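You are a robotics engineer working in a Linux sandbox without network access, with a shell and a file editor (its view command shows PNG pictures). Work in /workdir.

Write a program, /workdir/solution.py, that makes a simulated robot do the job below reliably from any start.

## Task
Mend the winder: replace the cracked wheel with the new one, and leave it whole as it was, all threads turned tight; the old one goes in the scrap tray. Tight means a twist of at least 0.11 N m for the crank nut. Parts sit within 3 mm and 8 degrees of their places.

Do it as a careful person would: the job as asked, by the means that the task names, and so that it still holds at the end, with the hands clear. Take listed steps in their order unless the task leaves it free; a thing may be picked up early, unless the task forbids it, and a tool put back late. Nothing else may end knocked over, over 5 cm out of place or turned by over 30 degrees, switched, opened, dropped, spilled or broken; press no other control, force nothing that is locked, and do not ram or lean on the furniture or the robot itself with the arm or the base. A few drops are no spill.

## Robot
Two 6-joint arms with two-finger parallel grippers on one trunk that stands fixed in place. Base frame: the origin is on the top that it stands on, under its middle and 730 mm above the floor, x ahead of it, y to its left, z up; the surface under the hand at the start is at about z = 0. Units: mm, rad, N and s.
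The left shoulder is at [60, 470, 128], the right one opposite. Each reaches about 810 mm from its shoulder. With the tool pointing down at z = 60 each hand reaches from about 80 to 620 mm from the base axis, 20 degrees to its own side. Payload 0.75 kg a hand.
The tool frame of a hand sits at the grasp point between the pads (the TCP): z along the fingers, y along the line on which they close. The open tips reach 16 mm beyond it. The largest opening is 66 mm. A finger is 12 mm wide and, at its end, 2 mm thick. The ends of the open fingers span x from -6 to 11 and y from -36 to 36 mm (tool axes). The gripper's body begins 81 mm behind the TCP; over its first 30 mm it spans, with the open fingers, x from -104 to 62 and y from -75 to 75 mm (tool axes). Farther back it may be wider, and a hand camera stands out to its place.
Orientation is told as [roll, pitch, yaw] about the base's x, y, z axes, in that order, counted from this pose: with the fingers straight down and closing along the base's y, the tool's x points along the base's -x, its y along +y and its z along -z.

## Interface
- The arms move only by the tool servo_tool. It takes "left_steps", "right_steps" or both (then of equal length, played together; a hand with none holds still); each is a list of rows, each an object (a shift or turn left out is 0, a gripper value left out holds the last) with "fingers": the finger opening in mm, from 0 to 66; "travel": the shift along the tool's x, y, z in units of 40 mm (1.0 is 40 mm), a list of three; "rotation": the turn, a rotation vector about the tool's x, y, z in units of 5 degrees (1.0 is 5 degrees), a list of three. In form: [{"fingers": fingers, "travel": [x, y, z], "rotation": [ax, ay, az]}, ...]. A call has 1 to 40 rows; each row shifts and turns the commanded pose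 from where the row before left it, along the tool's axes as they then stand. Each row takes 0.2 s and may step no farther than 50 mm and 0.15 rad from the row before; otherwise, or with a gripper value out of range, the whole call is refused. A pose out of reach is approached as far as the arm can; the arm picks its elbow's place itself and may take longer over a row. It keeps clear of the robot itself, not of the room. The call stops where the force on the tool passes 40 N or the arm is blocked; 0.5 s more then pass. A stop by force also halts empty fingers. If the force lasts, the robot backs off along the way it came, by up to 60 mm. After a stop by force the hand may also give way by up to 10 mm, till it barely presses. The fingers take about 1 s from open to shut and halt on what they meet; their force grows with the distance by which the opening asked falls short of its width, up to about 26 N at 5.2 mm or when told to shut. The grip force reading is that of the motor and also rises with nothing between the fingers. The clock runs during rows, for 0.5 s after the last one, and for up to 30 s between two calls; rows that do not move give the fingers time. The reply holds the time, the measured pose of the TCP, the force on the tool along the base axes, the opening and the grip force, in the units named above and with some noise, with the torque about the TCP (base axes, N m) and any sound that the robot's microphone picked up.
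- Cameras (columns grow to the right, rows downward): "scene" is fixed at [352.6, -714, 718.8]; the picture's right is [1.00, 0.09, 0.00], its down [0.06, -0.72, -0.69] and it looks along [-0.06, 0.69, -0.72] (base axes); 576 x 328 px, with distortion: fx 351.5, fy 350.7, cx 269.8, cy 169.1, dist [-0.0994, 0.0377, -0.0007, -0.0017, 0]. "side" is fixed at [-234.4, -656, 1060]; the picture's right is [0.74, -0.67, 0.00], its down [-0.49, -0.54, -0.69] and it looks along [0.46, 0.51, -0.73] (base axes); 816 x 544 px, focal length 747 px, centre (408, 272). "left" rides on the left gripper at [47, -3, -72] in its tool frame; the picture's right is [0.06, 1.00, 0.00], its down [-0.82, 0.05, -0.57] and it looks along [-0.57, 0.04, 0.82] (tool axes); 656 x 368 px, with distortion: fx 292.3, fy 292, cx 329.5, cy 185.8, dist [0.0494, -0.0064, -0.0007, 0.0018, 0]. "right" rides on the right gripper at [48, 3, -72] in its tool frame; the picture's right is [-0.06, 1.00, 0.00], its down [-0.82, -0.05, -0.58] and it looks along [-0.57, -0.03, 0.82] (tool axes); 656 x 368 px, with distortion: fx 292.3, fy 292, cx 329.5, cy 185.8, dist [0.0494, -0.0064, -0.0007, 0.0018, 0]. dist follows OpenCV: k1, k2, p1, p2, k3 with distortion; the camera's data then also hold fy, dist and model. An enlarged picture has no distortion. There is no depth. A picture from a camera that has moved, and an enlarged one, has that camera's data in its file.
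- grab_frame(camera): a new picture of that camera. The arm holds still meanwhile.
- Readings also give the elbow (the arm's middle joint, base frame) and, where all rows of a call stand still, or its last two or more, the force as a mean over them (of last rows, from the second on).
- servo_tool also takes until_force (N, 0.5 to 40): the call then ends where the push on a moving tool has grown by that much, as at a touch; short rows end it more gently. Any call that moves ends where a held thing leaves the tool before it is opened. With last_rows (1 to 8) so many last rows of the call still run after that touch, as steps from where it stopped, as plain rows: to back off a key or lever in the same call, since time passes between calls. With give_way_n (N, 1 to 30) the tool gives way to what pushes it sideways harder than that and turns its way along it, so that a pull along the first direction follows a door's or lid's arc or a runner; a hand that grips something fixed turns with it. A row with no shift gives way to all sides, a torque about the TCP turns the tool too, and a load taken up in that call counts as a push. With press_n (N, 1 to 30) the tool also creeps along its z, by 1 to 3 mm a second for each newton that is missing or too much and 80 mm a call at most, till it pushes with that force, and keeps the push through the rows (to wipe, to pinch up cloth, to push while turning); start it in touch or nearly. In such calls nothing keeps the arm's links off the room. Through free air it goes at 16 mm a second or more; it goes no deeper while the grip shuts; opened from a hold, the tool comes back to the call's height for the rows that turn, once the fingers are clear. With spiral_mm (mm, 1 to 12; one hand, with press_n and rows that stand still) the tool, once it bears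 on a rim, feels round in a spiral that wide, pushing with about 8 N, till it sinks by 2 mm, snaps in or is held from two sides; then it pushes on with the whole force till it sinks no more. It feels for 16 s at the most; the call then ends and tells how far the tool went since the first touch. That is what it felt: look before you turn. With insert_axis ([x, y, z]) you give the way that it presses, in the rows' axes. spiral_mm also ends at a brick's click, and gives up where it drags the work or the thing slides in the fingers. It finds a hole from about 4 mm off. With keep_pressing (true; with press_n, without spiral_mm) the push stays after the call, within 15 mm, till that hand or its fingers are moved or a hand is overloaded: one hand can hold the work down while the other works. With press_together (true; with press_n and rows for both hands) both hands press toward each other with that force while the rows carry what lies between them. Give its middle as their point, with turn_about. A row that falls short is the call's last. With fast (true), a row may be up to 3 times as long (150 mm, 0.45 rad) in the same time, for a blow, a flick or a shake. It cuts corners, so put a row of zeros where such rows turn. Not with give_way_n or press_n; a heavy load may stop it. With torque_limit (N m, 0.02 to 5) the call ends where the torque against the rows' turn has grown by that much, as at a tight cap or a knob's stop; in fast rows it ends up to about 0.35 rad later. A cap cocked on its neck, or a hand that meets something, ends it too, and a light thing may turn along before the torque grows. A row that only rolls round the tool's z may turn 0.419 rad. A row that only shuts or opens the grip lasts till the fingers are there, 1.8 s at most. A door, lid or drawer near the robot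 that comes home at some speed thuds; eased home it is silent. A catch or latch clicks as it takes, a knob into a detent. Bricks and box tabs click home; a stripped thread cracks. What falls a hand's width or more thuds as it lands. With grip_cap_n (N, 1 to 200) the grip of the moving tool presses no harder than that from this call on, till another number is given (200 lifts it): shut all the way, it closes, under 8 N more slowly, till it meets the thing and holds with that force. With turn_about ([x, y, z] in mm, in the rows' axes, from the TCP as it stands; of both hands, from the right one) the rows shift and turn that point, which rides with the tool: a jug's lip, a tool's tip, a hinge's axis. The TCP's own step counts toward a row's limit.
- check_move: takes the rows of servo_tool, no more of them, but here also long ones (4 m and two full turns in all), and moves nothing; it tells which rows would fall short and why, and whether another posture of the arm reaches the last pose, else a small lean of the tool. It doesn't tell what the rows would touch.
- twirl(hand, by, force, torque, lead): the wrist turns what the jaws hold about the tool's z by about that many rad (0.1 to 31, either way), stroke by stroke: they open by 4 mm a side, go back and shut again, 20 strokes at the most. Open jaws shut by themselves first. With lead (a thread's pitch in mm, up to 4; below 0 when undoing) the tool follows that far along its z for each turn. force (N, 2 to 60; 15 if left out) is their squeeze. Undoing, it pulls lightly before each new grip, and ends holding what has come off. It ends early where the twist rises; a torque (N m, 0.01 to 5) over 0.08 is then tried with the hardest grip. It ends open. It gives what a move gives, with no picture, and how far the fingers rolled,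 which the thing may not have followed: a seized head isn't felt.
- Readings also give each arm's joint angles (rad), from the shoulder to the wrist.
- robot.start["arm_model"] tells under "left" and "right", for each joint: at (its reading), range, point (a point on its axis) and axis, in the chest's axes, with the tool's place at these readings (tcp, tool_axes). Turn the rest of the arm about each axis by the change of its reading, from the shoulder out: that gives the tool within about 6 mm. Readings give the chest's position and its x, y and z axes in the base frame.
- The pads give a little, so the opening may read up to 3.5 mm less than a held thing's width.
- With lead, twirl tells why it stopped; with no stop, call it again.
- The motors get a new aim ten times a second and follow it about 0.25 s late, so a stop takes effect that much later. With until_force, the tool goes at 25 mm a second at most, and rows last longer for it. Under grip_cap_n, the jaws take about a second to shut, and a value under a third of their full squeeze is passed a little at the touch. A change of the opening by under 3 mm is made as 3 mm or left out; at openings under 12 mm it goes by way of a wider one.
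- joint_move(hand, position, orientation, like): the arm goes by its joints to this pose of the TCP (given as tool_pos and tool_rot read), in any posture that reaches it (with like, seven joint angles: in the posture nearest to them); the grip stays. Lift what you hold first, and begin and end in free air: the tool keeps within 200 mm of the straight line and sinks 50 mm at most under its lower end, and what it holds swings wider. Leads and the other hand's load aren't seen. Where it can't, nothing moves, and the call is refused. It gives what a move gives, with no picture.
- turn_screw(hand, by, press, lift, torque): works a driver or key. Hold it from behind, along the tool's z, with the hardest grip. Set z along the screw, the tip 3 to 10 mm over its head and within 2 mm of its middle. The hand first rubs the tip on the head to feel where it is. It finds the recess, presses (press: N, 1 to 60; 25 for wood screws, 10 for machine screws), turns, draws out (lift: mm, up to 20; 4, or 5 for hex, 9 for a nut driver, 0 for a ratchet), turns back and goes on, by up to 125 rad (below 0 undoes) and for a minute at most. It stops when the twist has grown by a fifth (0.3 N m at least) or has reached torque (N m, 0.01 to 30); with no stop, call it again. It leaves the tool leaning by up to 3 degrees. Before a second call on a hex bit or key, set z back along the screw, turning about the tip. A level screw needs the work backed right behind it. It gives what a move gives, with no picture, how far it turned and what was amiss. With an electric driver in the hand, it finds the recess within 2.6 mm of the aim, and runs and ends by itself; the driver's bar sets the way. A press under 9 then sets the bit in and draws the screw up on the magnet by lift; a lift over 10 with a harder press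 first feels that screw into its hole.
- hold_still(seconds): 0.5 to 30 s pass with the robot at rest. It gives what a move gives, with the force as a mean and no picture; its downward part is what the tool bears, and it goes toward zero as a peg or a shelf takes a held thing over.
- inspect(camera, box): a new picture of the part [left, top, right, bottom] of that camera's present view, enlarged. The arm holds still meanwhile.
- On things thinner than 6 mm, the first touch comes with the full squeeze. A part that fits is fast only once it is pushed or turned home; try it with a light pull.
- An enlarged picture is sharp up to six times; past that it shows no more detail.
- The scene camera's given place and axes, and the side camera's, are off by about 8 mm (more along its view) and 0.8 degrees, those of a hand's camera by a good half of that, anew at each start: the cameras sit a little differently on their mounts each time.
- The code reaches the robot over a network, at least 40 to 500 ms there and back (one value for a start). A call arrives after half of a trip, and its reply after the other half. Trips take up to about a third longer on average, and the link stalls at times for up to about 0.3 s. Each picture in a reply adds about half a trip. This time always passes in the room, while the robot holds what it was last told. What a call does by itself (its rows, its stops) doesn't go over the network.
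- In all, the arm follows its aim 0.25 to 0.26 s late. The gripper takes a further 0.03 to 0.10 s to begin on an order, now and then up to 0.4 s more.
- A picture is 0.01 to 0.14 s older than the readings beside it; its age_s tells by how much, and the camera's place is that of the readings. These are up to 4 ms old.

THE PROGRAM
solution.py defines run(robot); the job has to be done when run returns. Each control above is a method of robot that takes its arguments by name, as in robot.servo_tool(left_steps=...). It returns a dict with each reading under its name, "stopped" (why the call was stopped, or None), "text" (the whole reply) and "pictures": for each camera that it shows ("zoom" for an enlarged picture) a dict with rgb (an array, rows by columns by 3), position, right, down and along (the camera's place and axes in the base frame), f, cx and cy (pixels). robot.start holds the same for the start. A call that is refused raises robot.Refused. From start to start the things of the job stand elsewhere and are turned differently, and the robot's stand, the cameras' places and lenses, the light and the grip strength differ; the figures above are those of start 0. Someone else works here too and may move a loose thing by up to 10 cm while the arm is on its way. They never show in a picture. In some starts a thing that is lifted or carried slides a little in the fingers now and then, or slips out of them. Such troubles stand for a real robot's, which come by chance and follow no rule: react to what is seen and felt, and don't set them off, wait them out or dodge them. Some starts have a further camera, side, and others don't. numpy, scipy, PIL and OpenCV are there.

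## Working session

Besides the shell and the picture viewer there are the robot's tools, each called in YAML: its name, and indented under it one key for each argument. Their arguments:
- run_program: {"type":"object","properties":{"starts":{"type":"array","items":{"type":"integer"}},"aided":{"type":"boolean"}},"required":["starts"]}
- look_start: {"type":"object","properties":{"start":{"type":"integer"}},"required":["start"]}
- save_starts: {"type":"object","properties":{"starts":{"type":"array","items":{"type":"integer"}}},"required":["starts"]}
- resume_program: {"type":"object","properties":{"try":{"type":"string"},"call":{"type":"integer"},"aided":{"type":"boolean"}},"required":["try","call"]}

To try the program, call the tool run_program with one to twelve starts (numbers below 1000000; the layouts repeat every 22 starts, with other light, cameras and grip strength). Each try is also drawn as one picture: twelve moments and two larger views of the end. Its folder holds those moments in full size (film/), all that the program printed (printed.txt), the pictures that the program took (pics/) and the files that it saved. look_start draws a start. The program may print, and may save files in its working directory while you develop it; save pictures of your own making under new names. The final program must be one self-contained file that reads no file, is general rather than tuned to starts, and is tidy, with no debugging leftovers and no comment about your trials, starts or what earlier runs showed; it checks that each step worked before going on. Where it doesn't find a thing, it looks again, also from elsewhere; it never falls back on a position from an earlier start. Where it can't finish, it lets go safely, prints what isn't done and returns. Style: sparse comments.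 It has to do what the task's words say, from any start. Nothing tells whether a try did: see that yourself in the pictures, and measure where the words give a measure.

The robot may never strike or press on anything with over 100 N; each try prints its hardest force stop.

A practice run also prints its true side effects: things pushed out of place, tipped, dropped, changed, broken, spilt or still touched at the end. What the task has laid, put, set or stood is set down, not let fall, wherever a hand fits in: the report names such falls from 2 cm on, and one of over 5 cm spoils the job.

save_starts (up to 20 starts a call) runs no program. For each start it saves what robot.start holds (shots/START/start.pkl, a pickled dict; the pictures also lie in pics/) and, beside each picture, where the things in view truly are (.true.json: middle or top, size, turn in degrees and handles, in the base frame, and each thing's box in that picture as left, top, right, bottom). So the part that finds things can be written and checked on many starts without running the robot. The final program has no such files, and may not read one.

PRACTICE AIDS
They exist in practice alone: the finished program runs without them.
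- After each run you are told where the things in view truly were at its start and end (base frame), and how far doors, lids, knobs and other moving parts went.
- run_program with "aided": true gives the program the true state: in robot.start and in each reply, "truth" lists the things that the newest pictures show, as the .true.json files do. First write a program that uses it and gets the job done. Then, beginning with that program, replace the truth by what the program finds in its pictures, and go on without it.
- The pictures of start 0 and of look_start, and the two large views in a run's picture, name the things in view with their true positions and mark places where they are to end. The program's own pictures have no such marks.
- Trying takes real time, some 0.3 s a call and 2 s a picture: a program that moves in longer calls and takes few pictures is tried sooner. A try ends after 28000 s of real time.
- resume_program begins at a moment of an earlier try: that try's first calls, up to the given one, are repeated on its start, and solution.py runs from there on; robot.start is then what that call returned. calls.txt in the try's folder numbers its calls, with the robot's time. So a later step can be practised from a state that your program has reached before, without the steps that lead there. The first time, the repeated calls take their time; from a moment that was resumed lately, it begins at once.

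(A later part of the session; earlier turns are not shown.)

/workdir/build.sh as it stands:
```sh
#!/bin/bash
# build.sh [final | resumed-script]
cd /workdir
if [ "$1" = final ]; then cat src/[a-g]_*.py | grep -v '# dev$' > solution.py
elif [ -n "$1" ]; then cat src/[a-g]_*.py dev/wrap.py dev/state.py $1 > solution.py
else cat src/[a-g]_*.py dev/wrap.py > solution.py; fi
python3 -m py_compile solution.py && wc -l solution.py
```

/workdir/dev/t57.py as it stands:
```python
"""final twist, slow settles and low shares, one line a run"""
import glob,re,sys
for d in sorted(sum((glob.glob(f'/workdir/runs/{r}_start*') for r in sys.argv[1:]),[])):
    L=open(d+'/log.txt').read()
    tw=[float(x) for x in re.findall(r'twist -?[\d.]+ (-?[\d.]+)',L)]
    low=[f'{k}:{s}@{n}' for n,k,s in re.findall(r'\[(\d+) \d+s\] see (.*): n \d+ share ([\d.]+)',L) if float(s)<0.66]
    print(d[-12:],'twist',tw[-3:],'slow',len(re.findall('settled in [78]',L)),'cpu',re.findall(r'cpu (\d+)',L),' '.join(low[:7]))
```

run_program:
  starts: [244,245,246,247,248,249,250,251,252,253,254,255]

```text
start 244: the program ran to its end; ended at 491 s after 292 calls; force stops 0; side effects: none; picture: runs/058_start244/film.png
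truly, at the start (base frame, mm): new wheel middle [350.0, 287.0, 27.0], turned -155.0 degrees; crank middle [372.0, 112.0, 84.0], turned 90.0 degrees; crank nut middle [372.0, 90.0, 76.0], turned -90.0 degrees; cracked wheel middle [372.0, 90.0, 49.0], turned -90.0 degrees; scrap tray top [372.0, -210.0, 12.0], turned -90.0 degrees; winder base middle [372.0, 40.0, 87.0], turned -90.0 degrees; scrap tray middle [372.0, -210.0, 23.0], turned -90.0 degrees; parts board middle [372.0, 40.0, 4.0], turned -90.0 degrees; winder leaflet middle [607.0, 77.0, 133.0], turned -90.0 degrees
truly, at the end (base frame, mm): new wheel middle [370.0, 91.0, 49.0], turned -180.0 degrees; crank middle [370.0, 114.0, 84.0], turned 90.0 degrees; crank nut middle [370.0, 91.0, 76.0], turned 171.0 degrees; cracked wheel middle [377.0, -210.0, 31.0], turned -134.0 degrees; scrap tray middle [372.0, -210.0, 23.0], turned -90.0 degrees; thread reel middle [277.0, -540.0, 21.0], turned -90.0 degrees; parts board middle [372.0, 40.0, 4.0], turned -90.0 degrees; winder base middle [371.0, 41.0, 87.0], turned -90.0 degrees
The winder is mended.

start 245: the program ran to its end; ended at 530 s after 306 calls; force stops 0; side effects: none; picture: runs/058_start245/film.png
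truly, at the start (base frame, mm): new wheel middle [451.0, 308.0, 27.0], turned -136.0 degrees; crank middle [372.0, 112.0, 84.0], turned 90.0 degrees; crank nut middle [372.0, 90.0, 76.0], turned -90.0 degrees; cracked wheel middle [372.0, 90.0, 49.0], turned -90.0 degrees; scrap tray top [372.0, -210.0, 12.0], turned -90.0 degrees; winder base middle [372.0, 40.0, 87.0], turned -90.0 degrees; parts board middle [372.0, 40.0, 4.0], turned -90.0 degrees; scrap tray middle [372.0, -210.0, 23.0], turned -90.0 degrees; winder leaflet middle [639.0, 40.0, 133.0], turned -90.0 degrees
truly, at the end (base frame, mm): new wheel middle [370.0, 91.0, 49.0], turned -180.0 degrees; crank middle [370.0, 113.0, 84.0], turned 90.0 degrees; crank nut middle [370.0, 91.0, 76.0], turned -169.0 degrees; cracked wheel middle [378.0, -210.0, 31.0], turned -132.0 degrees; scrap tray top [372.0, -210.0, 12.0], turned -90.0 degrees; scrap tray middle [372.0, -210.0, 23.0], turned -90.0 degrees; thread reel middle [277.0, -540.0, 21.0], turned -90.0 degrees; parts board middle [372.0, 40.0, 4.0], turned -90.0 degrees; winder base middle [370.0, 41.0, 87.0], turned -89.0 degrees
The winder is mended.

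start 246: the program ran to its end; ended at 479 s after 290 calls; force stops 0; side effects: none; picture: runs/058_start246/film.png
truly, at the start (base frame, mm): new wheel middle [317.0, 324.0, 27.0], turned 179.0 degrees; crank middle [372.0, 162.0, 84.0], turned 90.0 degrees; crank nut middle [372.0, 140.0, 76.0], turned -90.0 degrees; cracked wheel middle [372.0, 140.0, 49.0], turned -90.0 degrees; scrap tray top [372.0, -160.0, 12.0], turned -90.0 degrees; winder base middle [372.0, 90.0, 87.0], turned -90.0 degrees; parts board middle [372.0, 90.0, 4.0], turned -90.0 degrees; scrap tray middle [372.0, -160.0, 23.0], turned -90.0 degrees; winder leaflet middle [604.0, 120.0, 133.0], turned -88.0 degrees
truly, at the end (base frame, mm): new wheel middle [371.0, 140.0, 49.0], turned -179.0 degrees; crank middle [371.0, 163.0, 84.0], turned 91.0 degrees; crank nut middle [371.0, 140.0, 76.0], turned -161.0 degrees; cracked wheel middle [374.0, -159.0, 31.0], turned -134.0 degrees; scrap tray top [372.0, -160.0, 12.0], turned -90.0 degrees; thread reel middle [277.0, -490.0, 21.0], turned -90.0 degrees; scrap tray middle [372.0, -160.0, 23.0], turned -90.0 degrees; parts board middle [372.0, 90.0, 4.0], turned -90.0 degrees; winder base middle [371.0, 90.0, 87.0], turned -90.0 degrees
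The winder is mended.

start 247: the program ran to its end; ended at 543 s after 261 calls; force stops 0; side effects: none; picture: runs/058_start247/film.png
truly, at the start (base frame, mm): new wheel middle [301.0, 231.0, 27.0], turned -156.0 degrees; crank middle [322.0, 62.0, 84.0], turned 90.0 degrees; crank nut middle [322.0, 40.0, 76.0], turned -90.0 degrees; cracked wheel middle [322.0, 40.0, 49.0], turned -90.0 degrees; scrap tray top [322.0, -260.0, 12.0], turned -90.0 degrees; winder base middle [322.0, -10.0, 87.0], turned -90.0 degrees; parts board middle [322.0, -10.0, 4.0], turned -90.0 degrees; scrap tray middle [322.0, -260.0, 23.0], turned -90.0 degrees; winder leaflet middle [555.0, 5.0, 133.0], turned -90.0 degrees
truly, at the end (base frame, mm): new wheel middle [322.0, 40.0, 49.0], turned -179.0 degrees; crank middle [322.0, 62.0, 84.0], turned 91.0 degrees; crank nut middle [322.0, 40.0, 76.0], turned 166.0 degrees; cracked wheel middle [327.0, -256.0, 31.0], turned -89.0 degrees; scrap tray top [322.0, -260.0, 12.0], turned -90.0 degrees; scrap tray middle [322.0, -260.0, 23.0], turned -90.0 degrees; thread reel middle [227.0, -590.0, 21.0], turned -90.0 degrees; winder base middle [322.0, -10.0, 87.0], turned -90.0 degrees; parts board middle [322.0, -10.0, 4.0], turned -90.0 degrees
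The winder is mended.

start 248: the program ran to its end; ended at 427 s after 255 calls; force stops 0; side effects: none; picture: runs/058_start248/film.png
truly, at the start (base frame, mm): new wheel middle [267.0, 213.0, 27.0], turned 151.0 degrees; crank middle [322.0, 62.0, 84.0], turned 90.0 degrees; crank nut middle [322.0, 40.0, 76.0], turned -90.0 degrees; cracked wheel middle [322.0, 40.0, 49.0], turned -90.0 degrees; scrap tray top [322.0, -260.0, 12.0], turned -90.0 degrees; winder base middle [322.0, -10.0, 87.0], turned -90.0 degrees; scrap tray middle [322.0, -260.0, 23.0], turned -90.0 degrees; parts board middle [322.0, -10.0, 4.0], turned -90.0 degrees; winder leaflet middle [570.0, -9.0, 133.0], turned -86.0 degrees
truly, at the end (base frame, mm): new wheel middle [322.0, 40.0, 49.0], turned 180.0 degrees; crank middle [322.0, 62.0, 84.0], turned 90.0 degrees; crank nut middle [322.0, 40.0, 76.0], turned 121.0 degrees; cracked wheel middle [325.0, -260.0, 31.0], turned -105.0 degrees; scrap tray top [322.0, -260.0, 12.0], turned -90.0 degrees; scrap tray middle [322.0, -260.0, 23.0], turned -90.0 degrees; thread reel middle [227.0, -590.0, 21.0], turned -90.0 degrees; winder base middle [322.0, -10.0, 87.0], turned -90.0 degrees; parts board middle [322.0, -10.0, 4.0], turned -90.0 degrees
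The winder is mended.

start 249: the program ran to its end; ended at 471 s after 286 calls; force stops 0; side effects: none; picture: runs/058_start249/film.png
truly, at the start (base frame, mm): new wheel middle [268.0, 235.0, 27.0], turned 80.0 degrees; crank middle [322.0, 62.0, 84.0], turned 90.0 degrees; crank nut middle [322.0, 40.0, 76.0], turned -90.0 degrees; cracked wheel middle [322.0, 40.0, 49.0], turned -90.0 degrees; scrap tray top [322.0, -260.0, 12.0], turned -90.0 degrees; winder base middle [322.0, -10.0, 87.0], turned -90.0 degrees; parts board middle [322.0, -10.0, 4.0], turned -90.0 degrees; scrap tray middle [322.0, -260.0, 23.0], turned -90.0 degrees; winder leaflet middle [579.0, 42.0, 133.0], turned -93.0 degrees
truly, at the end (base frame, mm): new wheel middle [321.0, 40.0, 49.0], turned 91.0 degrees; crank middle [321.0, 63.0, 84.0], turned 91.0 degrees; crank nut middle [321.0, 41.0, 76.0], turned -73.0 degrees; cracked wheel middle [323.0, -257.0, 31.0], turned -88.0 degrees; scrap tray top [322.0, -260.0, 12.0], turned -90.0 degrees; scrap tray middle [322.0, -260.0, 23.0], turned -90.0 degrees; winder base middle [321.0, -9.0, 87.0], turned -90.0 degrees; parts board middle [322.0, -10.0, 4.0], turned -90.0 degrees
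Could not start the nut on its thread at this go: the nut slipped out of the fingers.
The winder is mended.

start 250: the program ran to its end; ended at 492 s after 278 calls; force stops 0; side effects: none; picture: runs/058_start250/film.png
truly, at the start (base frame, mm): new wheel middle [328.0, 229.0, 27.0], turned -108.0 degrees; crank middle [322.0, 62.0, 84.0], turned 90.0 degrees; crank nut middle [322.0, 40.0, 76.0], turned -90.0 degrees; cracked wheel middle [322.0, 40.0, 49.0], turned -90.0 degrees; scrap tray top [322.0, -260.0, 12.0], turned -90.0 degrees; winder base middle [322.0, -10.0, 87.0], turned -90.0 degrees; parts board middle [322.0, -10.0, 4.0], turned -90.0 degrees; scrap tray middle [322.0, -260.0, 23.0], turned -90.0 degrees; winder leaflet middle [570.0, -27.0, 133.0], turned -96.0 degrees
truly, at the end (base frame, mm): new wheel middle [321.0, 41.0, 49.0], turned -90.0 degrees; crank middle [321.0, 64.0, 84.0], turned 90.0 degrees; crank nut middle [321.0, 41.0, 76.0], turned -68.0 degrees; cracked wheel middle [325.0, -259.0, 31.0], turned -83.0 degrees; scrap tray top [322.0, -260.0, 12.0], turned -90.0 degrees; scrap tray middle [322.0, -260.0, 23.0], turned -90.0 degrees; thread reel middle [227.0, -590.0, 21.0], turned -90.0 degrees; winder base middle [321.0, -9.0, 87.0], turned -90.0 degrees; parts board middle [322.0, -10.0, 4.0], turned -90.0 degrees
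Could not start the nut on its thread at this go: the nut is askew in the fingers.
The winder is mended.

start 251: the program ran to its end; ended at 455 s after 296 calls; force stops 0; side effects: none; picture: runs/058_start251/film.png
truly, at the start (base frame, mm): new wheel middle [383.0, 305.0, 27.0], turned -94.0 degrees; crank middle [372.0, 112.0, 84.0], turned 90.0 degrees; crank nut middle [372.0, 90.0, 76.0], turned -90.0 degrees; cracked wheel middle [372.0, 90.0, 49.0], turned -90.0 degrees; scrap tray top [372.0, -210.0, 12.0], turned -90.0 degrees; winder base middle [372.0, 40.0, 87.0], turned -90.0 degrees; scrap tray middle [372.0, -210.0, 23.0], turned -90.0 degrees; parts board middle [372.0, 40.0, 4.0], turned -90.0 degrees; winder leaflet middle [610.0, 29.0, 133.0], turned -91.0 degrees
truly, at the end (base frame, mm): new wheel middle [370.0, 90.0, 49.0], turned -88.0 degrees; crank middle [370.0, 113.0, 84.0], turned 92.0 degrees; crank nut middle [371.0, 91.0, 76.0], turned 177.0 degrees; cracked wheel middle [377.0, -210.0, 31.0], turned -133.0 degrees; scrap tray top [372.0, -210.0, 12.0], turned -90.0 degrees; scrap tray middle [372.0, -210.0, 23.0], turned -90.0 degrees; thread reel middle [277.0, -540.0, 21.0], turned -90.0 degrees; parts board middle [372.0, 40.0, 4.0], turned -90.0 degrees; winder base middle [371.0, 41.0, 87.0], turned -90.0 degrees
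The winder is mended.

start 252: the program ran to its end; ended at 439 s after 261 calls; force stops 0; side effects: none; picture: runs/058_start252/film.png
truly, at the start (base frame, mm): new wheel middle [298.0, 229.0, 27.0], turned -103.0 degrees; crank middle [322.0, 62.0, 84.0], turned 90.0 degrees; crank nut middle [322.0, 40.0, 76.0], turned -90.0 degrees; cracked wheel middle [322.0, 40.0, 49.0], turned -90.0 degrees; scrap tray top [322.0, -260.0, 12.0], turned -90.0 degrees; winder base middle [322.0, -10.0, 87.0], turned -90.0 degrees; parts board middle [322.0, -10.0, 4.0], turned -90.0 degrees; scrap tray middle [322.0, -260.0, 23.0], turned -90.0 degrees; winder leaflet middle [571.0, 33.0, 133.0], turned -94.0 degrees
truly, at the end (base frame, mm): new wheel middle [322.0, 40.0, 49.0], turned 0.0 degrees; crank middle [322.0, 62.0, 84.0], turned 90.0 degrees; crank nut middle [322.0, 40.0, 76.0], turned 167.0 degrees; cracked wheel middle [324.0, -255.0, 31.0], turned -90.0 degrees; scrap tray top [322.0, -260.0, 12.0], turned -90.0 degrees; scrap tray middle [322.0, -260.0, 23.0], turned -90.0 degrees; thread reel middle [227.0, -590.0, 21.0], turned -90.0 degrees; winder base middle [322.0, -10.0, 87.0], turned -90.0 degrees; parts board middle [322.0, -10.0, 4.0], turned -90.0 degrees
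The winder is mended.

start 253: the program ran to its end; ended at 441 s after 276 calls; force stops 0; side effects: none; picture: runs/058_start253/film.png
truly, at the start (base frame, mm): new wheel middle [328.0, 247.0, 27.0], turned 178.0 degrees; crank middle [322.0, 62.0, 84.0], turned 90.0 degrees; crank nut middle [322.0, 40.0, 76.0], turned -90.0 degrees; cracked wheel middle [322.0, 40.0, 49.0], turned -90.0 degrees; scrap tray top [322.0, -260.0, 12.0], turned -90.0 degrees; winder base middle [322.0, -10.0, 87.0], turned -90.0 degrees; parts board middle [322.0, -10.0, 4.0], turned -90.0 degrees; scrap tray middle [322.0, -260.0, 23.0], turned -90.0 degrees; winder leaflet middle [576.0, -42.0, 133.0], turned -86.0 degrees
truly, at the end (base frame, mm): new wheel middle [320.0, 41.0, 49.0], turned -91.0 degrees; crank middle [321.0, 64.0, 84.0], turned 89.0 degrees; crank nut middle [320.0, 41.0, 76.0], turned 177.0 degrees; cracked wheel middle [323.0, -260.0, 31.0], turned -165.0 degrees; scrap tray top [322.0, -260.0, 12.0], turned -90.0 degrees; scrap tray middle [322.0, -260.0, 23.0], turned -90.0 degrees; winder base middle [321.0, -9.0, 87.0], turned -90.0 degrees; parts board middle [322.0, -10.0, 4.0], turned -90.0 degrees
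The winder is mended.

start 254: the program ran to its end; ended at 536 s after 329 calls; force stops 0; side effects: none; picture: runs/058_start254/film.png
truly, at the start (base frame, mm): new wheel middle [376.0, 267.0, 27.0], turned 132.0 degrees; crank middle [372.0, 112.0, 84.0], turned 90.0 degrees; crank nut middle [372.0, 90.0, 76.0], turned -90.0 degrees; cracked wheel middle [372.0, 90.0, 49.0], turned -90.0 degrees; scrap tray top [372.0, -210.0, 12.0], turned -90.0 degrees; winder base middle [372.0, 40.0, 87.0], turned -90.0 degrees; parts board middle [372.0, 40.0, 4.0], turned -90.0 degrees; scrap tray middle [372.0, -210.0, 23.0], turned -90.0 degrees; winder leaflet middle [618.0, 52.0, 133.0], turned -89.0 degrees
truly, at the end (base frame, mm): new wheel middle [372.0, 90.0, 49.0], turned 179.0 degrees; crank middle [372.0, 112.0, 84.0], turned 89.0 degrees; crank nut middle [372.0, 90.0, 76.0], turned 24.0 degrees; cracked wheel middle [369.0, -209.0, 31.0], turned -132.0 degrees; scrap tray top [372.0, -210.0, 12.0], turned -90.0 degrees; scrap tray middle [372.0, -210.0, 23.0], turned -90.0 degrees; thread reel middle [277.0, -540.0, 21.0], turned -90.0 degrees; parts board middle [372.0, 40.0, 4.0], turned -90.0 degrees; winder base middle [372.0, 40.0, 87.0], turned -90.0 degrees
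Could not take the nut off at this go: the nut slipped out of the fingers.
Could not start the nut on its thread at this go: the nut slipped out of the fingers.
The winder is mended.

start 255: the program ran to its end; ended at 587 s after 303 calls; force stops 0; side effects: none; picture: runs/058_start255/film.png
truly, at the start (base frame, mm): new wheel middle [423.0, 361.0, 27.0], turned 55.0 degrees; crank middle [372.0, 162.0, 84.0], turned 90.0 degrees; crank nut middle [372.0, 140.0, 76.0], turned -90.0 degrees; cracked wheel middle [372.0, 140.0, 49.0], turned -90.0 degrees; scrap tray top [372.0, -160.0, 12.0], turned -90.0 degrees; winder base middle [372.0, 90.0, 87.0], turned -90.0 degrees; scrap tray middle [372.0, -160.0, 23.0], turned -90.0 degrees; parts board middle [372.0, 90.0, 4.0], turned -90.0 degrees; winder leaflet middle [627.0, 80.0, 133.0], turned -91.0 degrees
truly, at the end (base frame, mm): new wheel middle [373.0, 140.0, 49.0], turned 90.0 degrees; crank middle [372.0, 162.0, 84.0], turned 90.0 degrees; crank nut middle [372.0, 140.0, 76.0], turned 178.0 degrees; cracked wheel middle [371.0, -152.0, 31.0], turned -136.0 degrees; scrap tray top [372.0, -160.0, 12.0], turned -90.0 degrees; scrap tray middle [372.0, -160.0, 23.0], turned -90.0 degrees; parts board middle [372.0, 90.0, 4.0], turned -90.0 degrees; winder base middle [372.0, 90.0, 87.0], turned -90.0 degrees
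The winder is mended.
```

View /workdir/runs/058_start254/film.png

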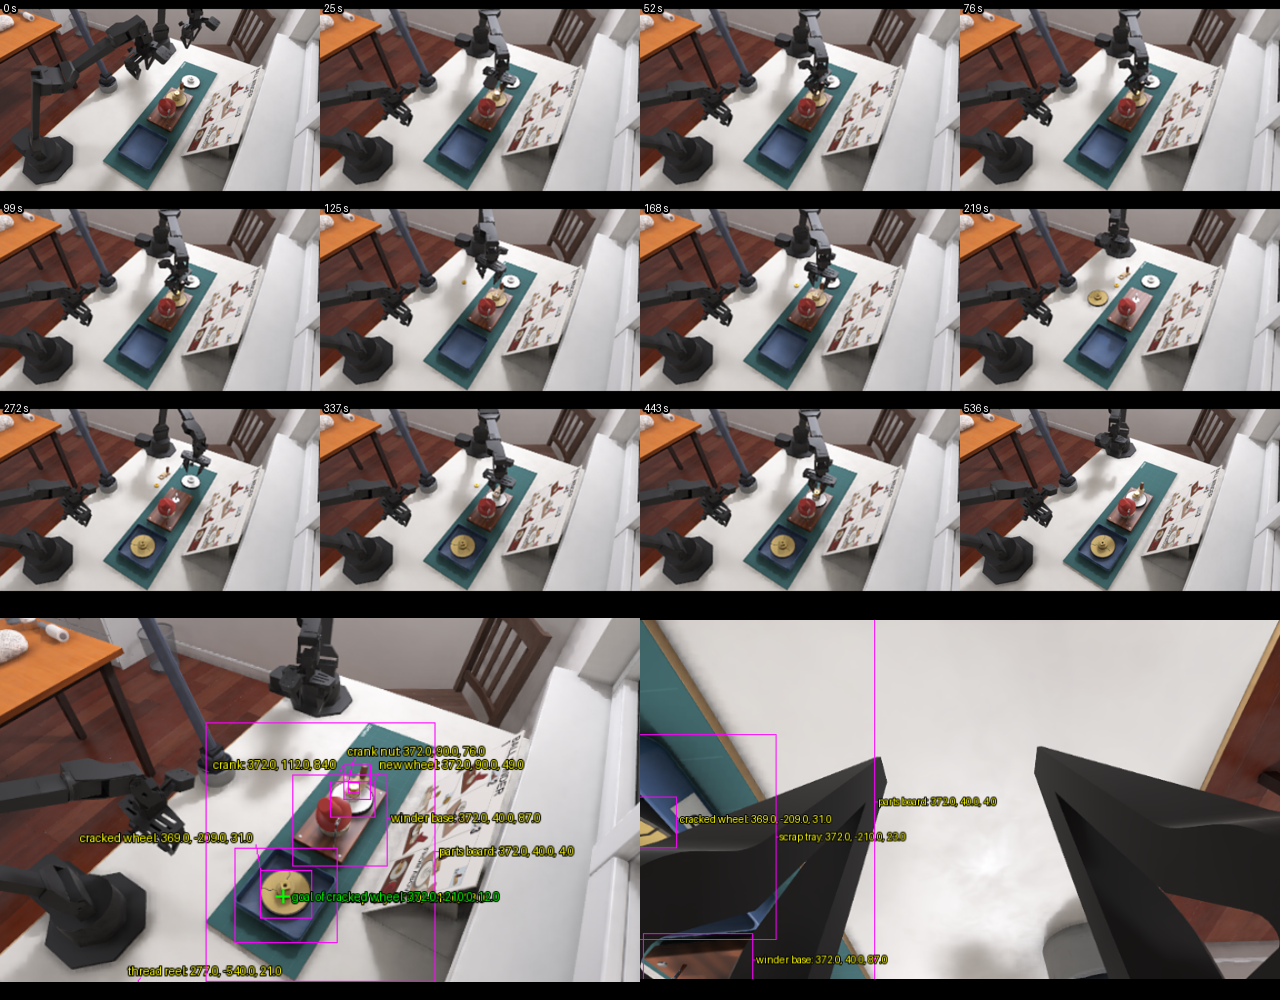

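```bash
cd /workdir && ls runs/058_start254 && tail -40 runs/058_start254/calls.txt | cut -c1-260; cat runs/058_start254/printed.txt
```

```text
calls.txt
film
film.png
pics
printed.txt
solution.py
290 487.0 s inspect
291 488.1 s servo_tool
292 490.1 s servo_tool
293 493.4 s servo_tool
294 497.0 s servo_tool
295 497.1 s inspect
296 498.2 s servo_tool
297 500.1 s servo_tool
298 501.5 s servo_tool
299 502.5 s servo_tool
300 503.6 s servo_tool
301 504.7 s servo_tool
302 505.7 s servo_tool
303 506.7 s servo_tool
304 507.8 s servo_tool
305 508.8 s servo_tool
306 509.8 s servo_tool
307 510.8 s servo_tool
308 511.8 s servo_tool
309 512.8 s servo_tool
310 513.6 s servo_tool
311 514.5 s servo_tool
312 515.5 s servo_tool
313 516.3 s servo_tool
314 517.1 s servo_tool
315 518.1 s servo_tool
316 518.9 s servo_tool
317 519.8 s servo_tool
318 520.8 s servo_tool
319 521.6 s servo_tool
320 522.4 s servo_tool
321 524.0 s servo_tool
322 524.2 s inspect
323 526.1 s servo_tool
324 527.7 s servo_tool
325 530.2 s servo_tool
326 530.3 s grab_frame
327 530.5 s inspect
328 534.5 s servo_tool
329 535.5 s servo_tool
Could not take the nut off at this go: the nut slipped out of the fingers.
Could not start the nut on its thread at this go: the nut slipped out of the fingers.
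The winder is mended.
```

```bash
cd /workdir && cp solution.py dev/solution_final_v8.py && ./build.sh && cmp solution.py dev/solution_dev_v8.py && echo same
```

```text
2186 solution.py
same
```

run_program:
  starts: [256,257,258,260,261,262,263,265,266,267,268,269]

```text
start 256: the program ran to its end; ended at 515 s after 256 calls; force stops 0; side effects: none; picture: runs/059_start256/film.png
truly, at the start (base frame, mm): new wheel middle [334.0, 318.0, 27.0], turned 135.0 degrees; crank middle [372.0, 162.0, 84.0], turned 90.0 degrees; crank nut middle [372.0, 140.0, 76.0], turned -90.0 degrees; cracked wheel middle [372.0, 140.0, 49.0], turned -90.0 degrees; scrap tray top [372.0, -160.0, 12.0], turned -90.0 degrees; winder base middle [372.0, 90.0, 87.0], turned -90.0 degrees; scrap tray middle [372.0, -160.0, 23.0], turned -90.0 degrees; parts board middle [372.0, 90.0, 4.0], turned -90.0 degrees; winder leaflet middle [604.0, 135.0, 133.0], turned -88.0 degrees
truly, at the end (base frame, mm): new wheel middle [372.0, 140.0, 49.0], turned 179.0 degrees; crank middle [372.0, 163.0, 84.0], turned 89.0 degrees; crank nut middle [372.0, 140.0, 76.0], turned -162.0 degrees; cracked wheel middle [379.0, -159.0, 31.0], turned -134.0 degrees; scrap tray top [372.0, -160.0, 12.0], turned -90.0 degrees; thread reel middle [277.0, -490.0, 21.0], turned -90.0 degrees; scrap tray middle [372.0, -160.0, 23.0], turned -90.0 degrees; parts board middle [372.0, 90.0, 4.0], turned -90.0 degrees; winder base middle [372.0, 90.0, 87.0], turned -90.0 degrees
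[256] The winder is mended.

start 257: the program ran to its end; ended at 493 s after 283 calls; force stops 0; side effects: none; picture: runs/059_start257/film.png
truly, at the start (base frame, mm): new wheel middle [348.0, 177.0, 27.0], turned 17.0 degrees; crank middle [372.0, 12.0, 84.0], turned 90.0 degrees; crank nut middle [372.0, -10.0, 76.0], turned -90.0 degrees; cracked wheel middle [372.0, -10.0, 49.0], turned -90.0 degrees; scrap tray top [372.0, -310.0, 12.0], turned -90.0 degrees; winder base middle [372.0, -60.0, 87.0], turned -90.0 degrees; parts board middle [372.0, -60.0, 4.0], turned -90.0 degrees; scrap tray middle [372.0, -310.0, 23.0], turned -90.0 degrees; winder leaflet middle [630.0, -53.0, 133.0], turned -88.0 degrees
truly, at the end (base frame, mm): new wheel middle [371.0, -11.0, 49.0], turned 92.0 degrees; crank middle [371.0, 12.0, 84.0], turned 92.0 degrees; crank nut middle [371.0, -11.0, 76.0], turned 102.0 degrees; cracked wheel middle [373.0, -309.0, 31.0], turned -104.0 degrees; scrap tray top [372.0, -310.0, 12.0], turned -90.0 degrees; scrap tray middle [372.0, -310.0, 23.0], turned -90.0 degrees; winder base middle [371.0, -61.0, 87.0], turned -90.0 degrees; parts board middle [372.0, -60.0, 4.0], turned -90.0 degrees; thread reel middle [277.0, -640.0, 21.0], turned -90.0 degrees
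[283] The winder is mended.

start 258: the program ran to its end; ended at 501 s after 273 calls; force stops 0; side effects: none; picture: runs/059_start258/film.png
truly, at the start (base frame, mm): new wheel middle [381.0, 214.0, 27.0], turned -112.0 degrees; crank middle [322.0, 62.0, 84.0], turned 90.0 degrees; crank nut middle [322.0, 40.0, 76.0], turned -90.0 degrees; cracked wheel middle [322.0, 40.0, 49.0], turned -90.0 degrees; scrap tray top [322.0, -260.0, 12.0], turned -90.0 degrees; winder base middle [322.0, -10.0, 87.0], turned -90.0 degrees; parts board middle [322.0, -10.0, 4.0], turned -90.0 degrees; scrap tray middle [322.0, -260.0, 23.0], turned -90.0 degrees; winder leaflet middle [586.0, -13.0, 133.0], turned -91.0 degrees
truly, at the end (base frame, mm): new wheel middle [320.0, 42.0, 49.0], turned -90.0 degrees; crank middle [320.0, 64.0, 84.0], turned 90.0 degrees; crank nut middle [320.0, 42.0, 76.0], turned 152.0 degrees; cracked wheel middle [323.0, -259.0, 31.0], turned 75.0 degrees; scrap tray top [322.0, -260.0, 12.0], turned -90.0 degrees; scrap tray middle [322.0, -260.0, 23.0], turned -90.0 degrees; thread reel middle [227.0, -590.0, 21.0], turned -90.0 degrees; winder base middle [320.0, -8.0, 87.0], turned -89.0 degrees; parts board middle [322.0, -10.0, 4.0], turned -90.0 degrees
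[273] The winder is mended.

start 260: the program ran to its end; ended at 488 s after 309 calls; force stops 0; side effects: none; picture: runs/059_start260/film.png
truly, at the start (base frame, mm): new wheel middle [366.0, 304.0, 27.0], turned -147.0 degrees; crank middle [322.0, 62.0, 84.0], turned 90.0 degrees; crank nut middle [322.0, 40.0, 76.0], turned -90.0 degrees; cracked wheel middle [322.0, 40.0, 49.0], turned -90.0 degrees; scrap tray top [322.0, -260.0, 12.0], turned -90.0 degrees; winder base middle [322.0, -10.0, 87.0], turned -90.0 degrees; scrap tray middle [322.0, -260.0, 23.0], turned -90.0 degrees; parts board middle [322.0, -10.0, 4.0], turned -90.0 degrees; winder leaflet middle [565.0, -47.0, 133.0], turned -91.0 degrees
truly, at the end (base frame, mm): new wheel middle [318.0, 43.0, 49.0], turned -89.0 degrees; crank middle [318.0, 66.0, 84.0], turned 91.0 degrees; crank nut middle [318.0, 43.0, 76.0], turned -166.0 degrees; cracked wheel middle [325.0, -261.0, 31.0], turned 77.0 degrees; scrap tray top [322.0, -260.0, 12.0], turned -90.0 degrees; scrap tray middle [322.0, -260.0, 23.0], turned -90.0 degrees; thread reel middle [227.0, -590.0, 21.0], turned -90.0 degrees; winder base middle [319.0, -7.0, 87.0], turned -89.0 degrees; parts board middle [322.0, -10.0, 4.0], turned -90.0 degrees
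[309] The winder is mended.

start 261: the program ran to its end; ended at 544 s after 300 calls; force stops 0; side effects: none; picture: runs/059_start261/film.png
truly, at the start (base frame, mm): new wheel middle [443.0, 328.0, 27.0], turned 21.0 degrees; crank middle [372.0, 162.0, 84.0], turned 90.0 degrees; crank nut middle [372.0, 140.0, 76.0], turned -90.0 degrees; cracked wheel middle [372.0, 140.0, 49.0], turned -90.0 degrees; scrap tray top [372.0, -160.0, 12.0], turned -90.0 degrees; winder base middle [372.0, 90.0, 87.0], turned -90.0 degrees; parts board middle [372.0, 90.0, 4.0], turned -90.0 degrees; scrap tray middle [372.0, -160.0, 23.0], turned -90.0 degrees; winder leaflet middle [632.0, 131.0, 133.0], turned -92.0 degrees
truly, at the end (base frame, mm): new wheel middle [372.0, 140.0, 49.0], turned -180.0 degrees; crank middle [372.0, 162.0, 84.0], turned 90.0 degrees; crank nut middle [372.0, 140.0, 76.0], turned 165.0 degrees; cracked wheel middle [372.0, -160.0, 31.0], turned -103.0 degrees; scrap tray top [372.0, -160.0, 12.0], turned -90.0 degrees; thread reel middle [277.0, -490.0, 21.0], turned -90.0 degrees; scrap tray middle [372.0, -160.0, 23.0], turned -90.0 degrees; parts board middle [372.0, 90.0, 4.0], turned -90.0 degrees; winder base middle [372.0, 90.0, 87.0], turned -90.0 degrees
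[300] The winder is mended.

start 262: the program ran to its end; ended at 567 s after 288 calls; force stops 0; side effects: none; picture: runs/059_start262/film.png
truly, at the start (base frame, mm): new wheel middle [383.0, 332.0, 27.0], turned -24.0 degrees; crank middle [322.0, 112.0, 84.0], turned 90.0 degrees; crank nut middle [322.0, 90.0, 76.0], turned -90.0 degrees; cracked wheel middle [322.0, 90.0, 49.0], turned -90.0 degrees; scrap tray top [322.0, -210.0, 12.0], turned -90.0 degrees; winder base middle [322.0, 40.0, 87.0], turned -90.0 degrees; scrap tray middle [322.0, -210.0, 23.0], turned -90.0 degrees; parts board middle [322.0, 40.0, 4.0], turned -90.0 degrees; winder leaflet middle [565.0, 12.0, 133.0], turned -91.0 degrees
truly, at the end (base frame, mm): new wheel middle [319.0, 92.0, 49.0], turned 91.0 degrees; crank middle [319.0, 115.0, 84.0], turned 91.0 degrees; crank nut middle [319.0, 92.0, 76.0], turned -173.0 degrees; cracked wheel middle [318.0, -201.0, 31.0], turned 105.0 degrees; scrap tray top [322.0, -210.0, 12.0], turned -90.0 degrees; scrap tray middle [322.0, -210.0, 23.0], turned -90.0 degrees; parts board middle [322.0, 40.0, 4.0], turned -90.0 degrees; winder base middle [320.0, 42.0, 87.0], turned -89.0 degrees
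[288] The winder is mended.

start 263: the program ran to its end; ended at 530 s after 288 calls; force stops 0; side effects: none; picture: runs/059_start263/film.png
truly, at the start (base frame, mm): new wheel middle [379.0, 295.0, 27.0], turned -38.0 degrees; crank middle [372.0, 112.0, 84.0], turned 90.0 degrees; crank nut middle [372.0, 90.0, 76.0], turned -90.0 degrees; cracked wheel middle [372.0, 90.0, 49.0], turned -90.0 degrees; scrap tray top [372.0, -210.0, 12.0], turned -90.0 degrees; winder base middle [372.0, 40.0, 87.0], turned -90.0 degrees; scrap tray middle [372.0, -210.0, 23.0], turned -90.0 degrees; parts board middle [372.0, 40.0, 4.0], turned -90.0 degrees; winder leaflet middle [610.0, 92.0, 133.0], turned -91.0 degrees
truly, at the end (base frame, mm): new wheel middle [372.0, 90.0, 49.0], turned 0.0 degrees; crank middle [371.0, 113.0, 84.0], turned 90.0 degrees; crank nut middle [371.0, 90.0, 76.0], turned -174.0 degrees; cracked wheel middle [376.0, -206.0, 31.0], turned -133.0 degrees; scrap tray top [372.0, -210.0, 12.0], turned -90.0 degrees; scrap tray middle [372.0, -210.0, 23.0], turned -90.0 degrees; thread reel middle [277.0, -540.0, 21.0], turned -90.0 degrees; parts board middle [372.0, 40.0, 4.0], turned -90.0 degrees; winder base middle [371.0, 40.0, 87.0], turned -90.0 degrees
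[288] The winder is mended.

start 265: the program ran to its end; ended at 488 s after 272 calls; force stops 0; side effects: none; picture: runs/059_start265/film.png
truly, at the start (base frame, mm): new wheel middle [294.0, 231.0, 27.0], turned -88.0 degrees; crank middle [272.0, 12.0, 84.0], turned 90.0 degrees; crank nut middle [272.0, -10.0, 76.0], turned -90.0 degrees; cracked wheel middle [272.0, -10.0, 49.0], turned -90.0 degrees; scrap tray top [272.0, -310.0, 12.0], turned -90.0 degrees; scrap tray middle [272.0, -310.0, 23.0], turned -90.0 degrees; winder base middle [272.0, -60.0, 87.0], turned -90.0 degrees; winder leaflet middle [522.0, -65.0, 133.0], turned -88.0 degrees; parts board middle [272.0, -60.0, 4.0], turned -90.0 degrees
truly, at the end (base frame, mm): new wheel middle [270.0, -7.0, 49.0], turned 2.0 degrees; crank middle [269.0, 16.0, 84.0], turned 92.0 degrees; crank nut middle [270.0, -7.0, 76.0], turned 119.0 degrees; cracked wheel middle [274.0, -308.0, 31.0], turned -89.0 degrees; scrap tray top [272.0, -310.0, 12.0], turned -90.0 degrees; scrap tray middle [272.0, -310.0, 23.0], turned -90.0 degrees; winder base middle [271.0, -57.0, 87.0], turned -90.0 degrees; parts board middle [272.0, -60.0, 4.0], turned -90.0 degrees; thread reel middle [177.0, -640.0, 21.0], turned -90.0 degrees
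[272] The winder is mended.

start 266: the program ran to its end; ended at 454 s after 289 calls; force stops 0; side effects: none; picture: runs/059_start266/film.png
truly, at the start (base frame, mm): new wheel middle [350.0, 287.0, 27.0], turned -155.0 degrees; crank middle [372.0, 112.0, 84.0], turned 90.0 degrees; crank nut middle [372.0, 90.0, 76.0], turned -90.0 degrees; cracked wheel middle [372.0, 90.0, 49.0], turned -90.0 degrees; scrap tray top [372.0, -210.0, 12.0], turned -90.0 degrees; winder base middle [372.0, 40.0, 87.0], turned -90.0 degrees; scrap tray middle [372.0, -210.0, 23.0], turned -90.0 degrees; parts board middle [372.0, 40.0, 4.0], turned -90.0 degrees; winder leaflet middle [607.0, 77.0, 133.0], turned -90.0 degrees
truly, at the end (base frame, mm): new wheel middle [371.0, 90.0, 49.0], turned -180.0 degrees; crank middle [371.0, 113.0, 84.0], turned 90.0 degrees; crank nut middle [371.0, 90.0, 76.0], turned 175.0 degrees; cracked wheel middle [376.0, -208.0, 31.0], turned -119.0 degrees; scrap tray top [372.0, -210.0, 12.0], turned -90.0 degrees; scrap tray middle [372.0, -210.0, 23.0], turned -90.0 degrees; thread reel middle [277.0, -540.0, 21.0], turned -90.0 degrees; parts board middle [372.0, 40.0, 4.0], turned -90.0 degrees; winder base middle [371.0, 40.0, 87.0], turned -90.0 degrees
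[289] The winder is mended.

start 267: the program ran to its end; ended at 475 s after 303 calls; force stops 0; side effects: none; picture: runs/059_start267/film.png
truly, at the start (base frame, mm): new wheel middle [451.0, 308.0, 27.0], turned -136.0 degrees; crank middle [372.0, 112.0, 84.0], turned 90.0 degrees; crank nut middle [372.0, 90.0, 76.0], turned -90.0 degrees; cracked wheel middle [372.0, 90.0, 49.0], turned -90.0 degrees; scrap tray top [372.0, -210.0, 12.0], turned -90.0 degrees; winder base middle [372.0, 40.0, 87.0], turned -90.0 degrees; parts board middle [372.0, 40.0, 4.0], turned -90.0 degrees; scrap tray middle [372.0, -210.0, 23.0], turned -90.0 degrees; winder leaflet middle [639.0, 40.0, 133.0], turned -90.0 degrees
truly, at the end (base frame, mm): new wheel middle [371.0, 90.0, 49.0], turned -180.0 degrees; crank middle [371.0, 113.0, 84.0], turned 90.0 degrees; crank nut middle [371.0, 90.0, 76.0], turned 178.0 degrees; cracked wheel middle [378.0, -208.0, 31.0], turned -119.0 degrees; scrap tray top [372.0, -210.0, 12.0], turned -90.0 degrees; scrap tray middle [372.0, -210.0, 23.0], turned -90.0 degrees; thread reel middle [277.0, -540.0, 21.0], turned -90.0 degrees; parts board middle [372.0, 40.0, 4.0], turned -90.0 degrees; winder base middle [371.0, 40.0, 87.0], turned -90.0 degrees
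[303] The winder is mended.

start 268: the program ran to its end; ended at 442 s after 284 calls; force stops 0; side effects: none; picture: runs/059_start268/film.png
truly, at the start (base frame, mm): new wheel middle [317.0, 324.0, 27.0], turned 179.0 degrees; crank middle [372.0, 162.0, 84.0], turned 90.0 degrees; crank nut middle [372.0, 140.0, 76.0], turned -90.0 degrees; cracked wheel middle [372.0, 140.0, 49.0], turned -90.0 degrees; scrap tray top [372.0, -160.0, 12.0], turned -90.0 degrees; winder base middle [372.0, 90.0, 87.0], turned -90.0 degrees; scrap tray middle [372.0, -160.0, 23.0], turned -90.0 degrees; parts board middle [372.0, 90.0, 4.0], turned -90.0 degrees; winder leaflet middle [604.0, 120.0, 133.0], turned -88.0 degrees
truly, at the end (base frame, mm): new wheel middle [370.0, 141.0, 49.0], turned 180.0 degrees; crank middle [371.0, 163.0, 84.0], turned 90.0 degrees; crank nut middle [370.0, 141.0, 76.0], turned -163.0 degrees; cracked wheel middle [374.0, -159.0, 31.0], turned 135.0 degrees; scrap tray top [372.0, -160.0, 12.0], turned -90.0 degrees; thread reel middle [277.0, -490.0, 21.0], turned -90.0 degrees; scrap tray middle [372.0, -160.0, 23.0], turned -90.0 degrees; winder base middle [371.0, 91.0, 87.0], turned -90.0 degrees; parts board middle [372.0, 90.0, 4.0], turned -90.0 degrees
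[284] The winder is mended.

start 269: the program ran to its end; ended at 444 s after 264 calls; force stops 0; side effects: none; picture: runs/059_start269/film.png
truly, at the start (base frame, mm): new wheel middle [301.0, 231.0, 27.0], turned -156.0 degrees; crank middle [322.0, 62.0, 84.0], turned 90.0 degrees; crank nut middle [322.0, 40.0, 76.0], turned -90.0 degrees; cracked wheel middle [322.0, 40.0, 49.0], turned -90.0 degrees; scrap tray top [322.0, -260.0, 12.0], turned -90.0 degrees; winder base middle [322.0, -10.0, 87.0], turned -90.0 degrees; parts board middle [322.0, -10.0, 4.0], turned -90.0 degrees; scrap tray middle [322.0, -260.0, 23.0], turned -90.0 degrees; winder leaflet middle [555.0, 5.0, 133.0], turned -90.0 degrees
truly, at the end (base frame, mm): new wheel middle [322.0, 39.0, 49.0], turned -180.0 degrees; crank middle [322.0, 62.0, 84.0], turned 90.0 degrees; crank nut middle [322.0, 40.0, 76.0], turned 168.0 degrees; cracked wheel middle [330.0, -260.0, 31.0], turned -88.0 degrees; scrap tray top [322.0, -260.0, 12.0], turned -90.0 degrees; scrap tray middle [322.0, -260.0, 23.0], turned -90.0 degrees; thread reel middle [227.0, -590.0, 21.0], turned -90.0 degrees; winder base middle [322.0, -10.0, 87.0], turned -90.0 degrees; parts board middle [322.0, -10.0, 4.0], turned -90.0 degrees
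[264] The winder is mended.
```

```bash
cd /workdir && python3 dev/t57.py 059 | cut -c1-150; for s in 260 262 265 258; do echo == $s; grep -E "=====|   winder " runs/059_start$s/log.txt | sed -E 's/\| tool.*//' | cut -c1-90 | awk '/=====/{printf "\n%s: ", $0; next} {sub(/.*winder/,""); printf "%s", $0}' | sed -E 's/\[[0-9]+ [0-9]+s\] =====//' | cut -c1-230; echo; done
```

```text
059_start256 twist [0.121, 0.133, 0.211] slow 0 cpu ['14'] 
059_start257 twist [0.135, 0.169, 0.248] slow 1 cpu ['12'] 
059_start258 twist [0.141, 0.134, 0.322] slow 1 cpu ['13'] 
059_start260 twist [0.177, 0.181, 0.263] slow 2 cpu ['16'] new wheel:0.19@127 nut:0.18@185
059_start261 twist [0.134, 0.18, 0.244] slow 2 cpu ['13'] cracked wheel:0.00@106
059_start262 twist [0.148, 0.137, 0.197] slow 1 cpu ['18'] 
059_start263 twist [0.13, 0.142, 0.226] slow 2 cpu ['15'] 
059_start265 twist [0.084, 0.185, 0.198] slow 0 cpu ['14'] 
059_start266 twist [0.152, 0.139, 0.265] slow 1 cpu ['14'] 
059_start267 twist [0.137, 0.165, 0.195] slow 1 cpu ['13'] 
059_start268 twist [0.158, 0.161, 0.323] slow 1 cpu ['15'] 
059_start269 twist [0.16, 0.167, 0.2] slow 1 cpu ['19'] nut:0.00@170
== 260

 find the winder:  [329.7  46.4   0. ] yaw 0.2 tip [0. 0.]  [329.8  47.    0. ] yaw 0.5 tip [0. 0.] 
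 take the nut off:  [330.2  46.9   0. ] yaw 0.7 tip [0. 0.] 
 take the crank off:  [327.9  49.3   0. ] yaw 1.3 tip [ 0. -0.] 
 take the cracked wheel off:  [325.9  44.9   0. ] yaw 0.4 tip [ 0. -0.]  [325.9  44.8   0. ] yaw 0.3 tip [ 0. -0.] 
 put the cracked wheel in the tray: 
 fit the new wheel:  [326.7  46.9   0. ] yaw 1.3 tip [ 0. -0.] 
 fit the crank:  [327.2  47.9   0. ] yaw 0.9 tip [ 0. -0.]  [327.   48.1   0. ] yaw 0.9 tip [ 0. -0.] 
 start the nut on its thread:  [327.   47.8   0. ] yaw 1.1 tip [ 0. -0.] 
 tighten the nut: 
 set the crank as it stood:  [326.4  47.8   0. ] yaw 1.4 tip [ 0. -0.] 
 bring the hands to rest: 

== 262

 find the winder:  [326.2  93.9   0. ] yaw -2.7 tip [ 0. -0.]  [327.6  92.5  -0. ] yaw -0.9 tip [0. 0.] 
 take the nut off:  [327.6  92.5  -0. ] yaw -0.7 tip [0. 0.] 
 take the crank off:  [326.3  94.8   0. ] yaw -0.4 tip [ 0. -0.] 
 take the cracked wheel off: 
 put the cracked wheel in the tray: 
 fit the new wheel:  [326.2  92.8   0. ] yaw 0.1 tip [ 0. -0.] 
 fit the crank:  [326.1  94.1   0. ] yaw 0.1 tip [0. 0.]  [326.  94.   0.] yaw 0.1 tip [0. 0.] 
 start the nut on its thread:  [326.6  93.    0. ] yaw 0.2 tip [ 0. -0.] 
 tighten the nut: 
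 set the crank as it stood:  [326.   94.3   0. ] yaw 0.4 tip [ 0. -0.] 
 bring the hands to rest: 

== 265

 find the winder:  [275.6  -8.7   0. ] yaw -0.5 tip [ 0. -0.]  [275.9  -8.8   0. ] yaw -0.7 tip [0. 0.] 
 take the nut off:  [275.9  -8.8   0. ] yaw -0.7 tip [0. 0.] 
 take the crank off:  [275.9  -7.6   0. ] yaw -0.4 tip [ 0. -0.] 
 take the cracked wheel off:  [276.2  -8.6   0. ] yaw 0.6 tip [ 0. -0.]  [276.5  -8.2   0. ] yaw 0.2 tip [ 0. -0.] 
 put the cracked wheel in the tray: 
 fit the new wheel:  [276.6  -8.6   0. ] yaw 0.1 tip [0. 0.] 
 fit the crank:  [276.2  -8.3   0. ] yaw 0.1 tip [0. 0.]  [275.9  -8.4   0. ] yaw 0.1 tip [0. 0.] 
 start the nut on its thread:  [275.9  -9.1   0. ] yaw 0.1 tip [0. 0.] 
 tighten the nut: 
 set the crank as it stood:  [275.3  -6.8   0. ] yaw 0.4 tip [ 0. -0.] 
 bring the hands to rest: 

== 258

 find the winder:  [324.8  47.2  -0. ] yaw 5.0 tip [0. 0.]  [323.7  48.    0. ] yaw 1.6 tip [0. 0.] 
 take the nut off:  [324.3  47.8   0. ] yaw 1.5 tip [0. 0.] 
 take the crank off:  [323.3  49.2   0. ] yaw 1.8 tip [ 0. -0.] 
 take the cracked wheel off:  [323.7  46.1   0. ] yaw 0.5 tip [ 0. -0.]  [323.7  46.    0. ] yaw 0.8 tip [ 0. -0.] 
 put the cracked wheel in the tray: 
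 fit the new wheel:  [323.1  48.2   0. ] yaw 1.6 tip [ 0. -0.] 
 fit the crank:  [322.8  48.3   0. ] yaw 1.3 tip [ 0. -0.]  [322.8  48.5   0. ] yaw 1.2 tip [0. 0.] 
 start the nut on its thread:  [323.2  48.1   0. ] yaw 1.3 tip [0. 0.] 
 tighten the nut: 
 set the crank as it stood:  [322.7  48.4   0. ] yaw 1.6 tip [ 0. -0.] 
 bring the hands to rest: 
```

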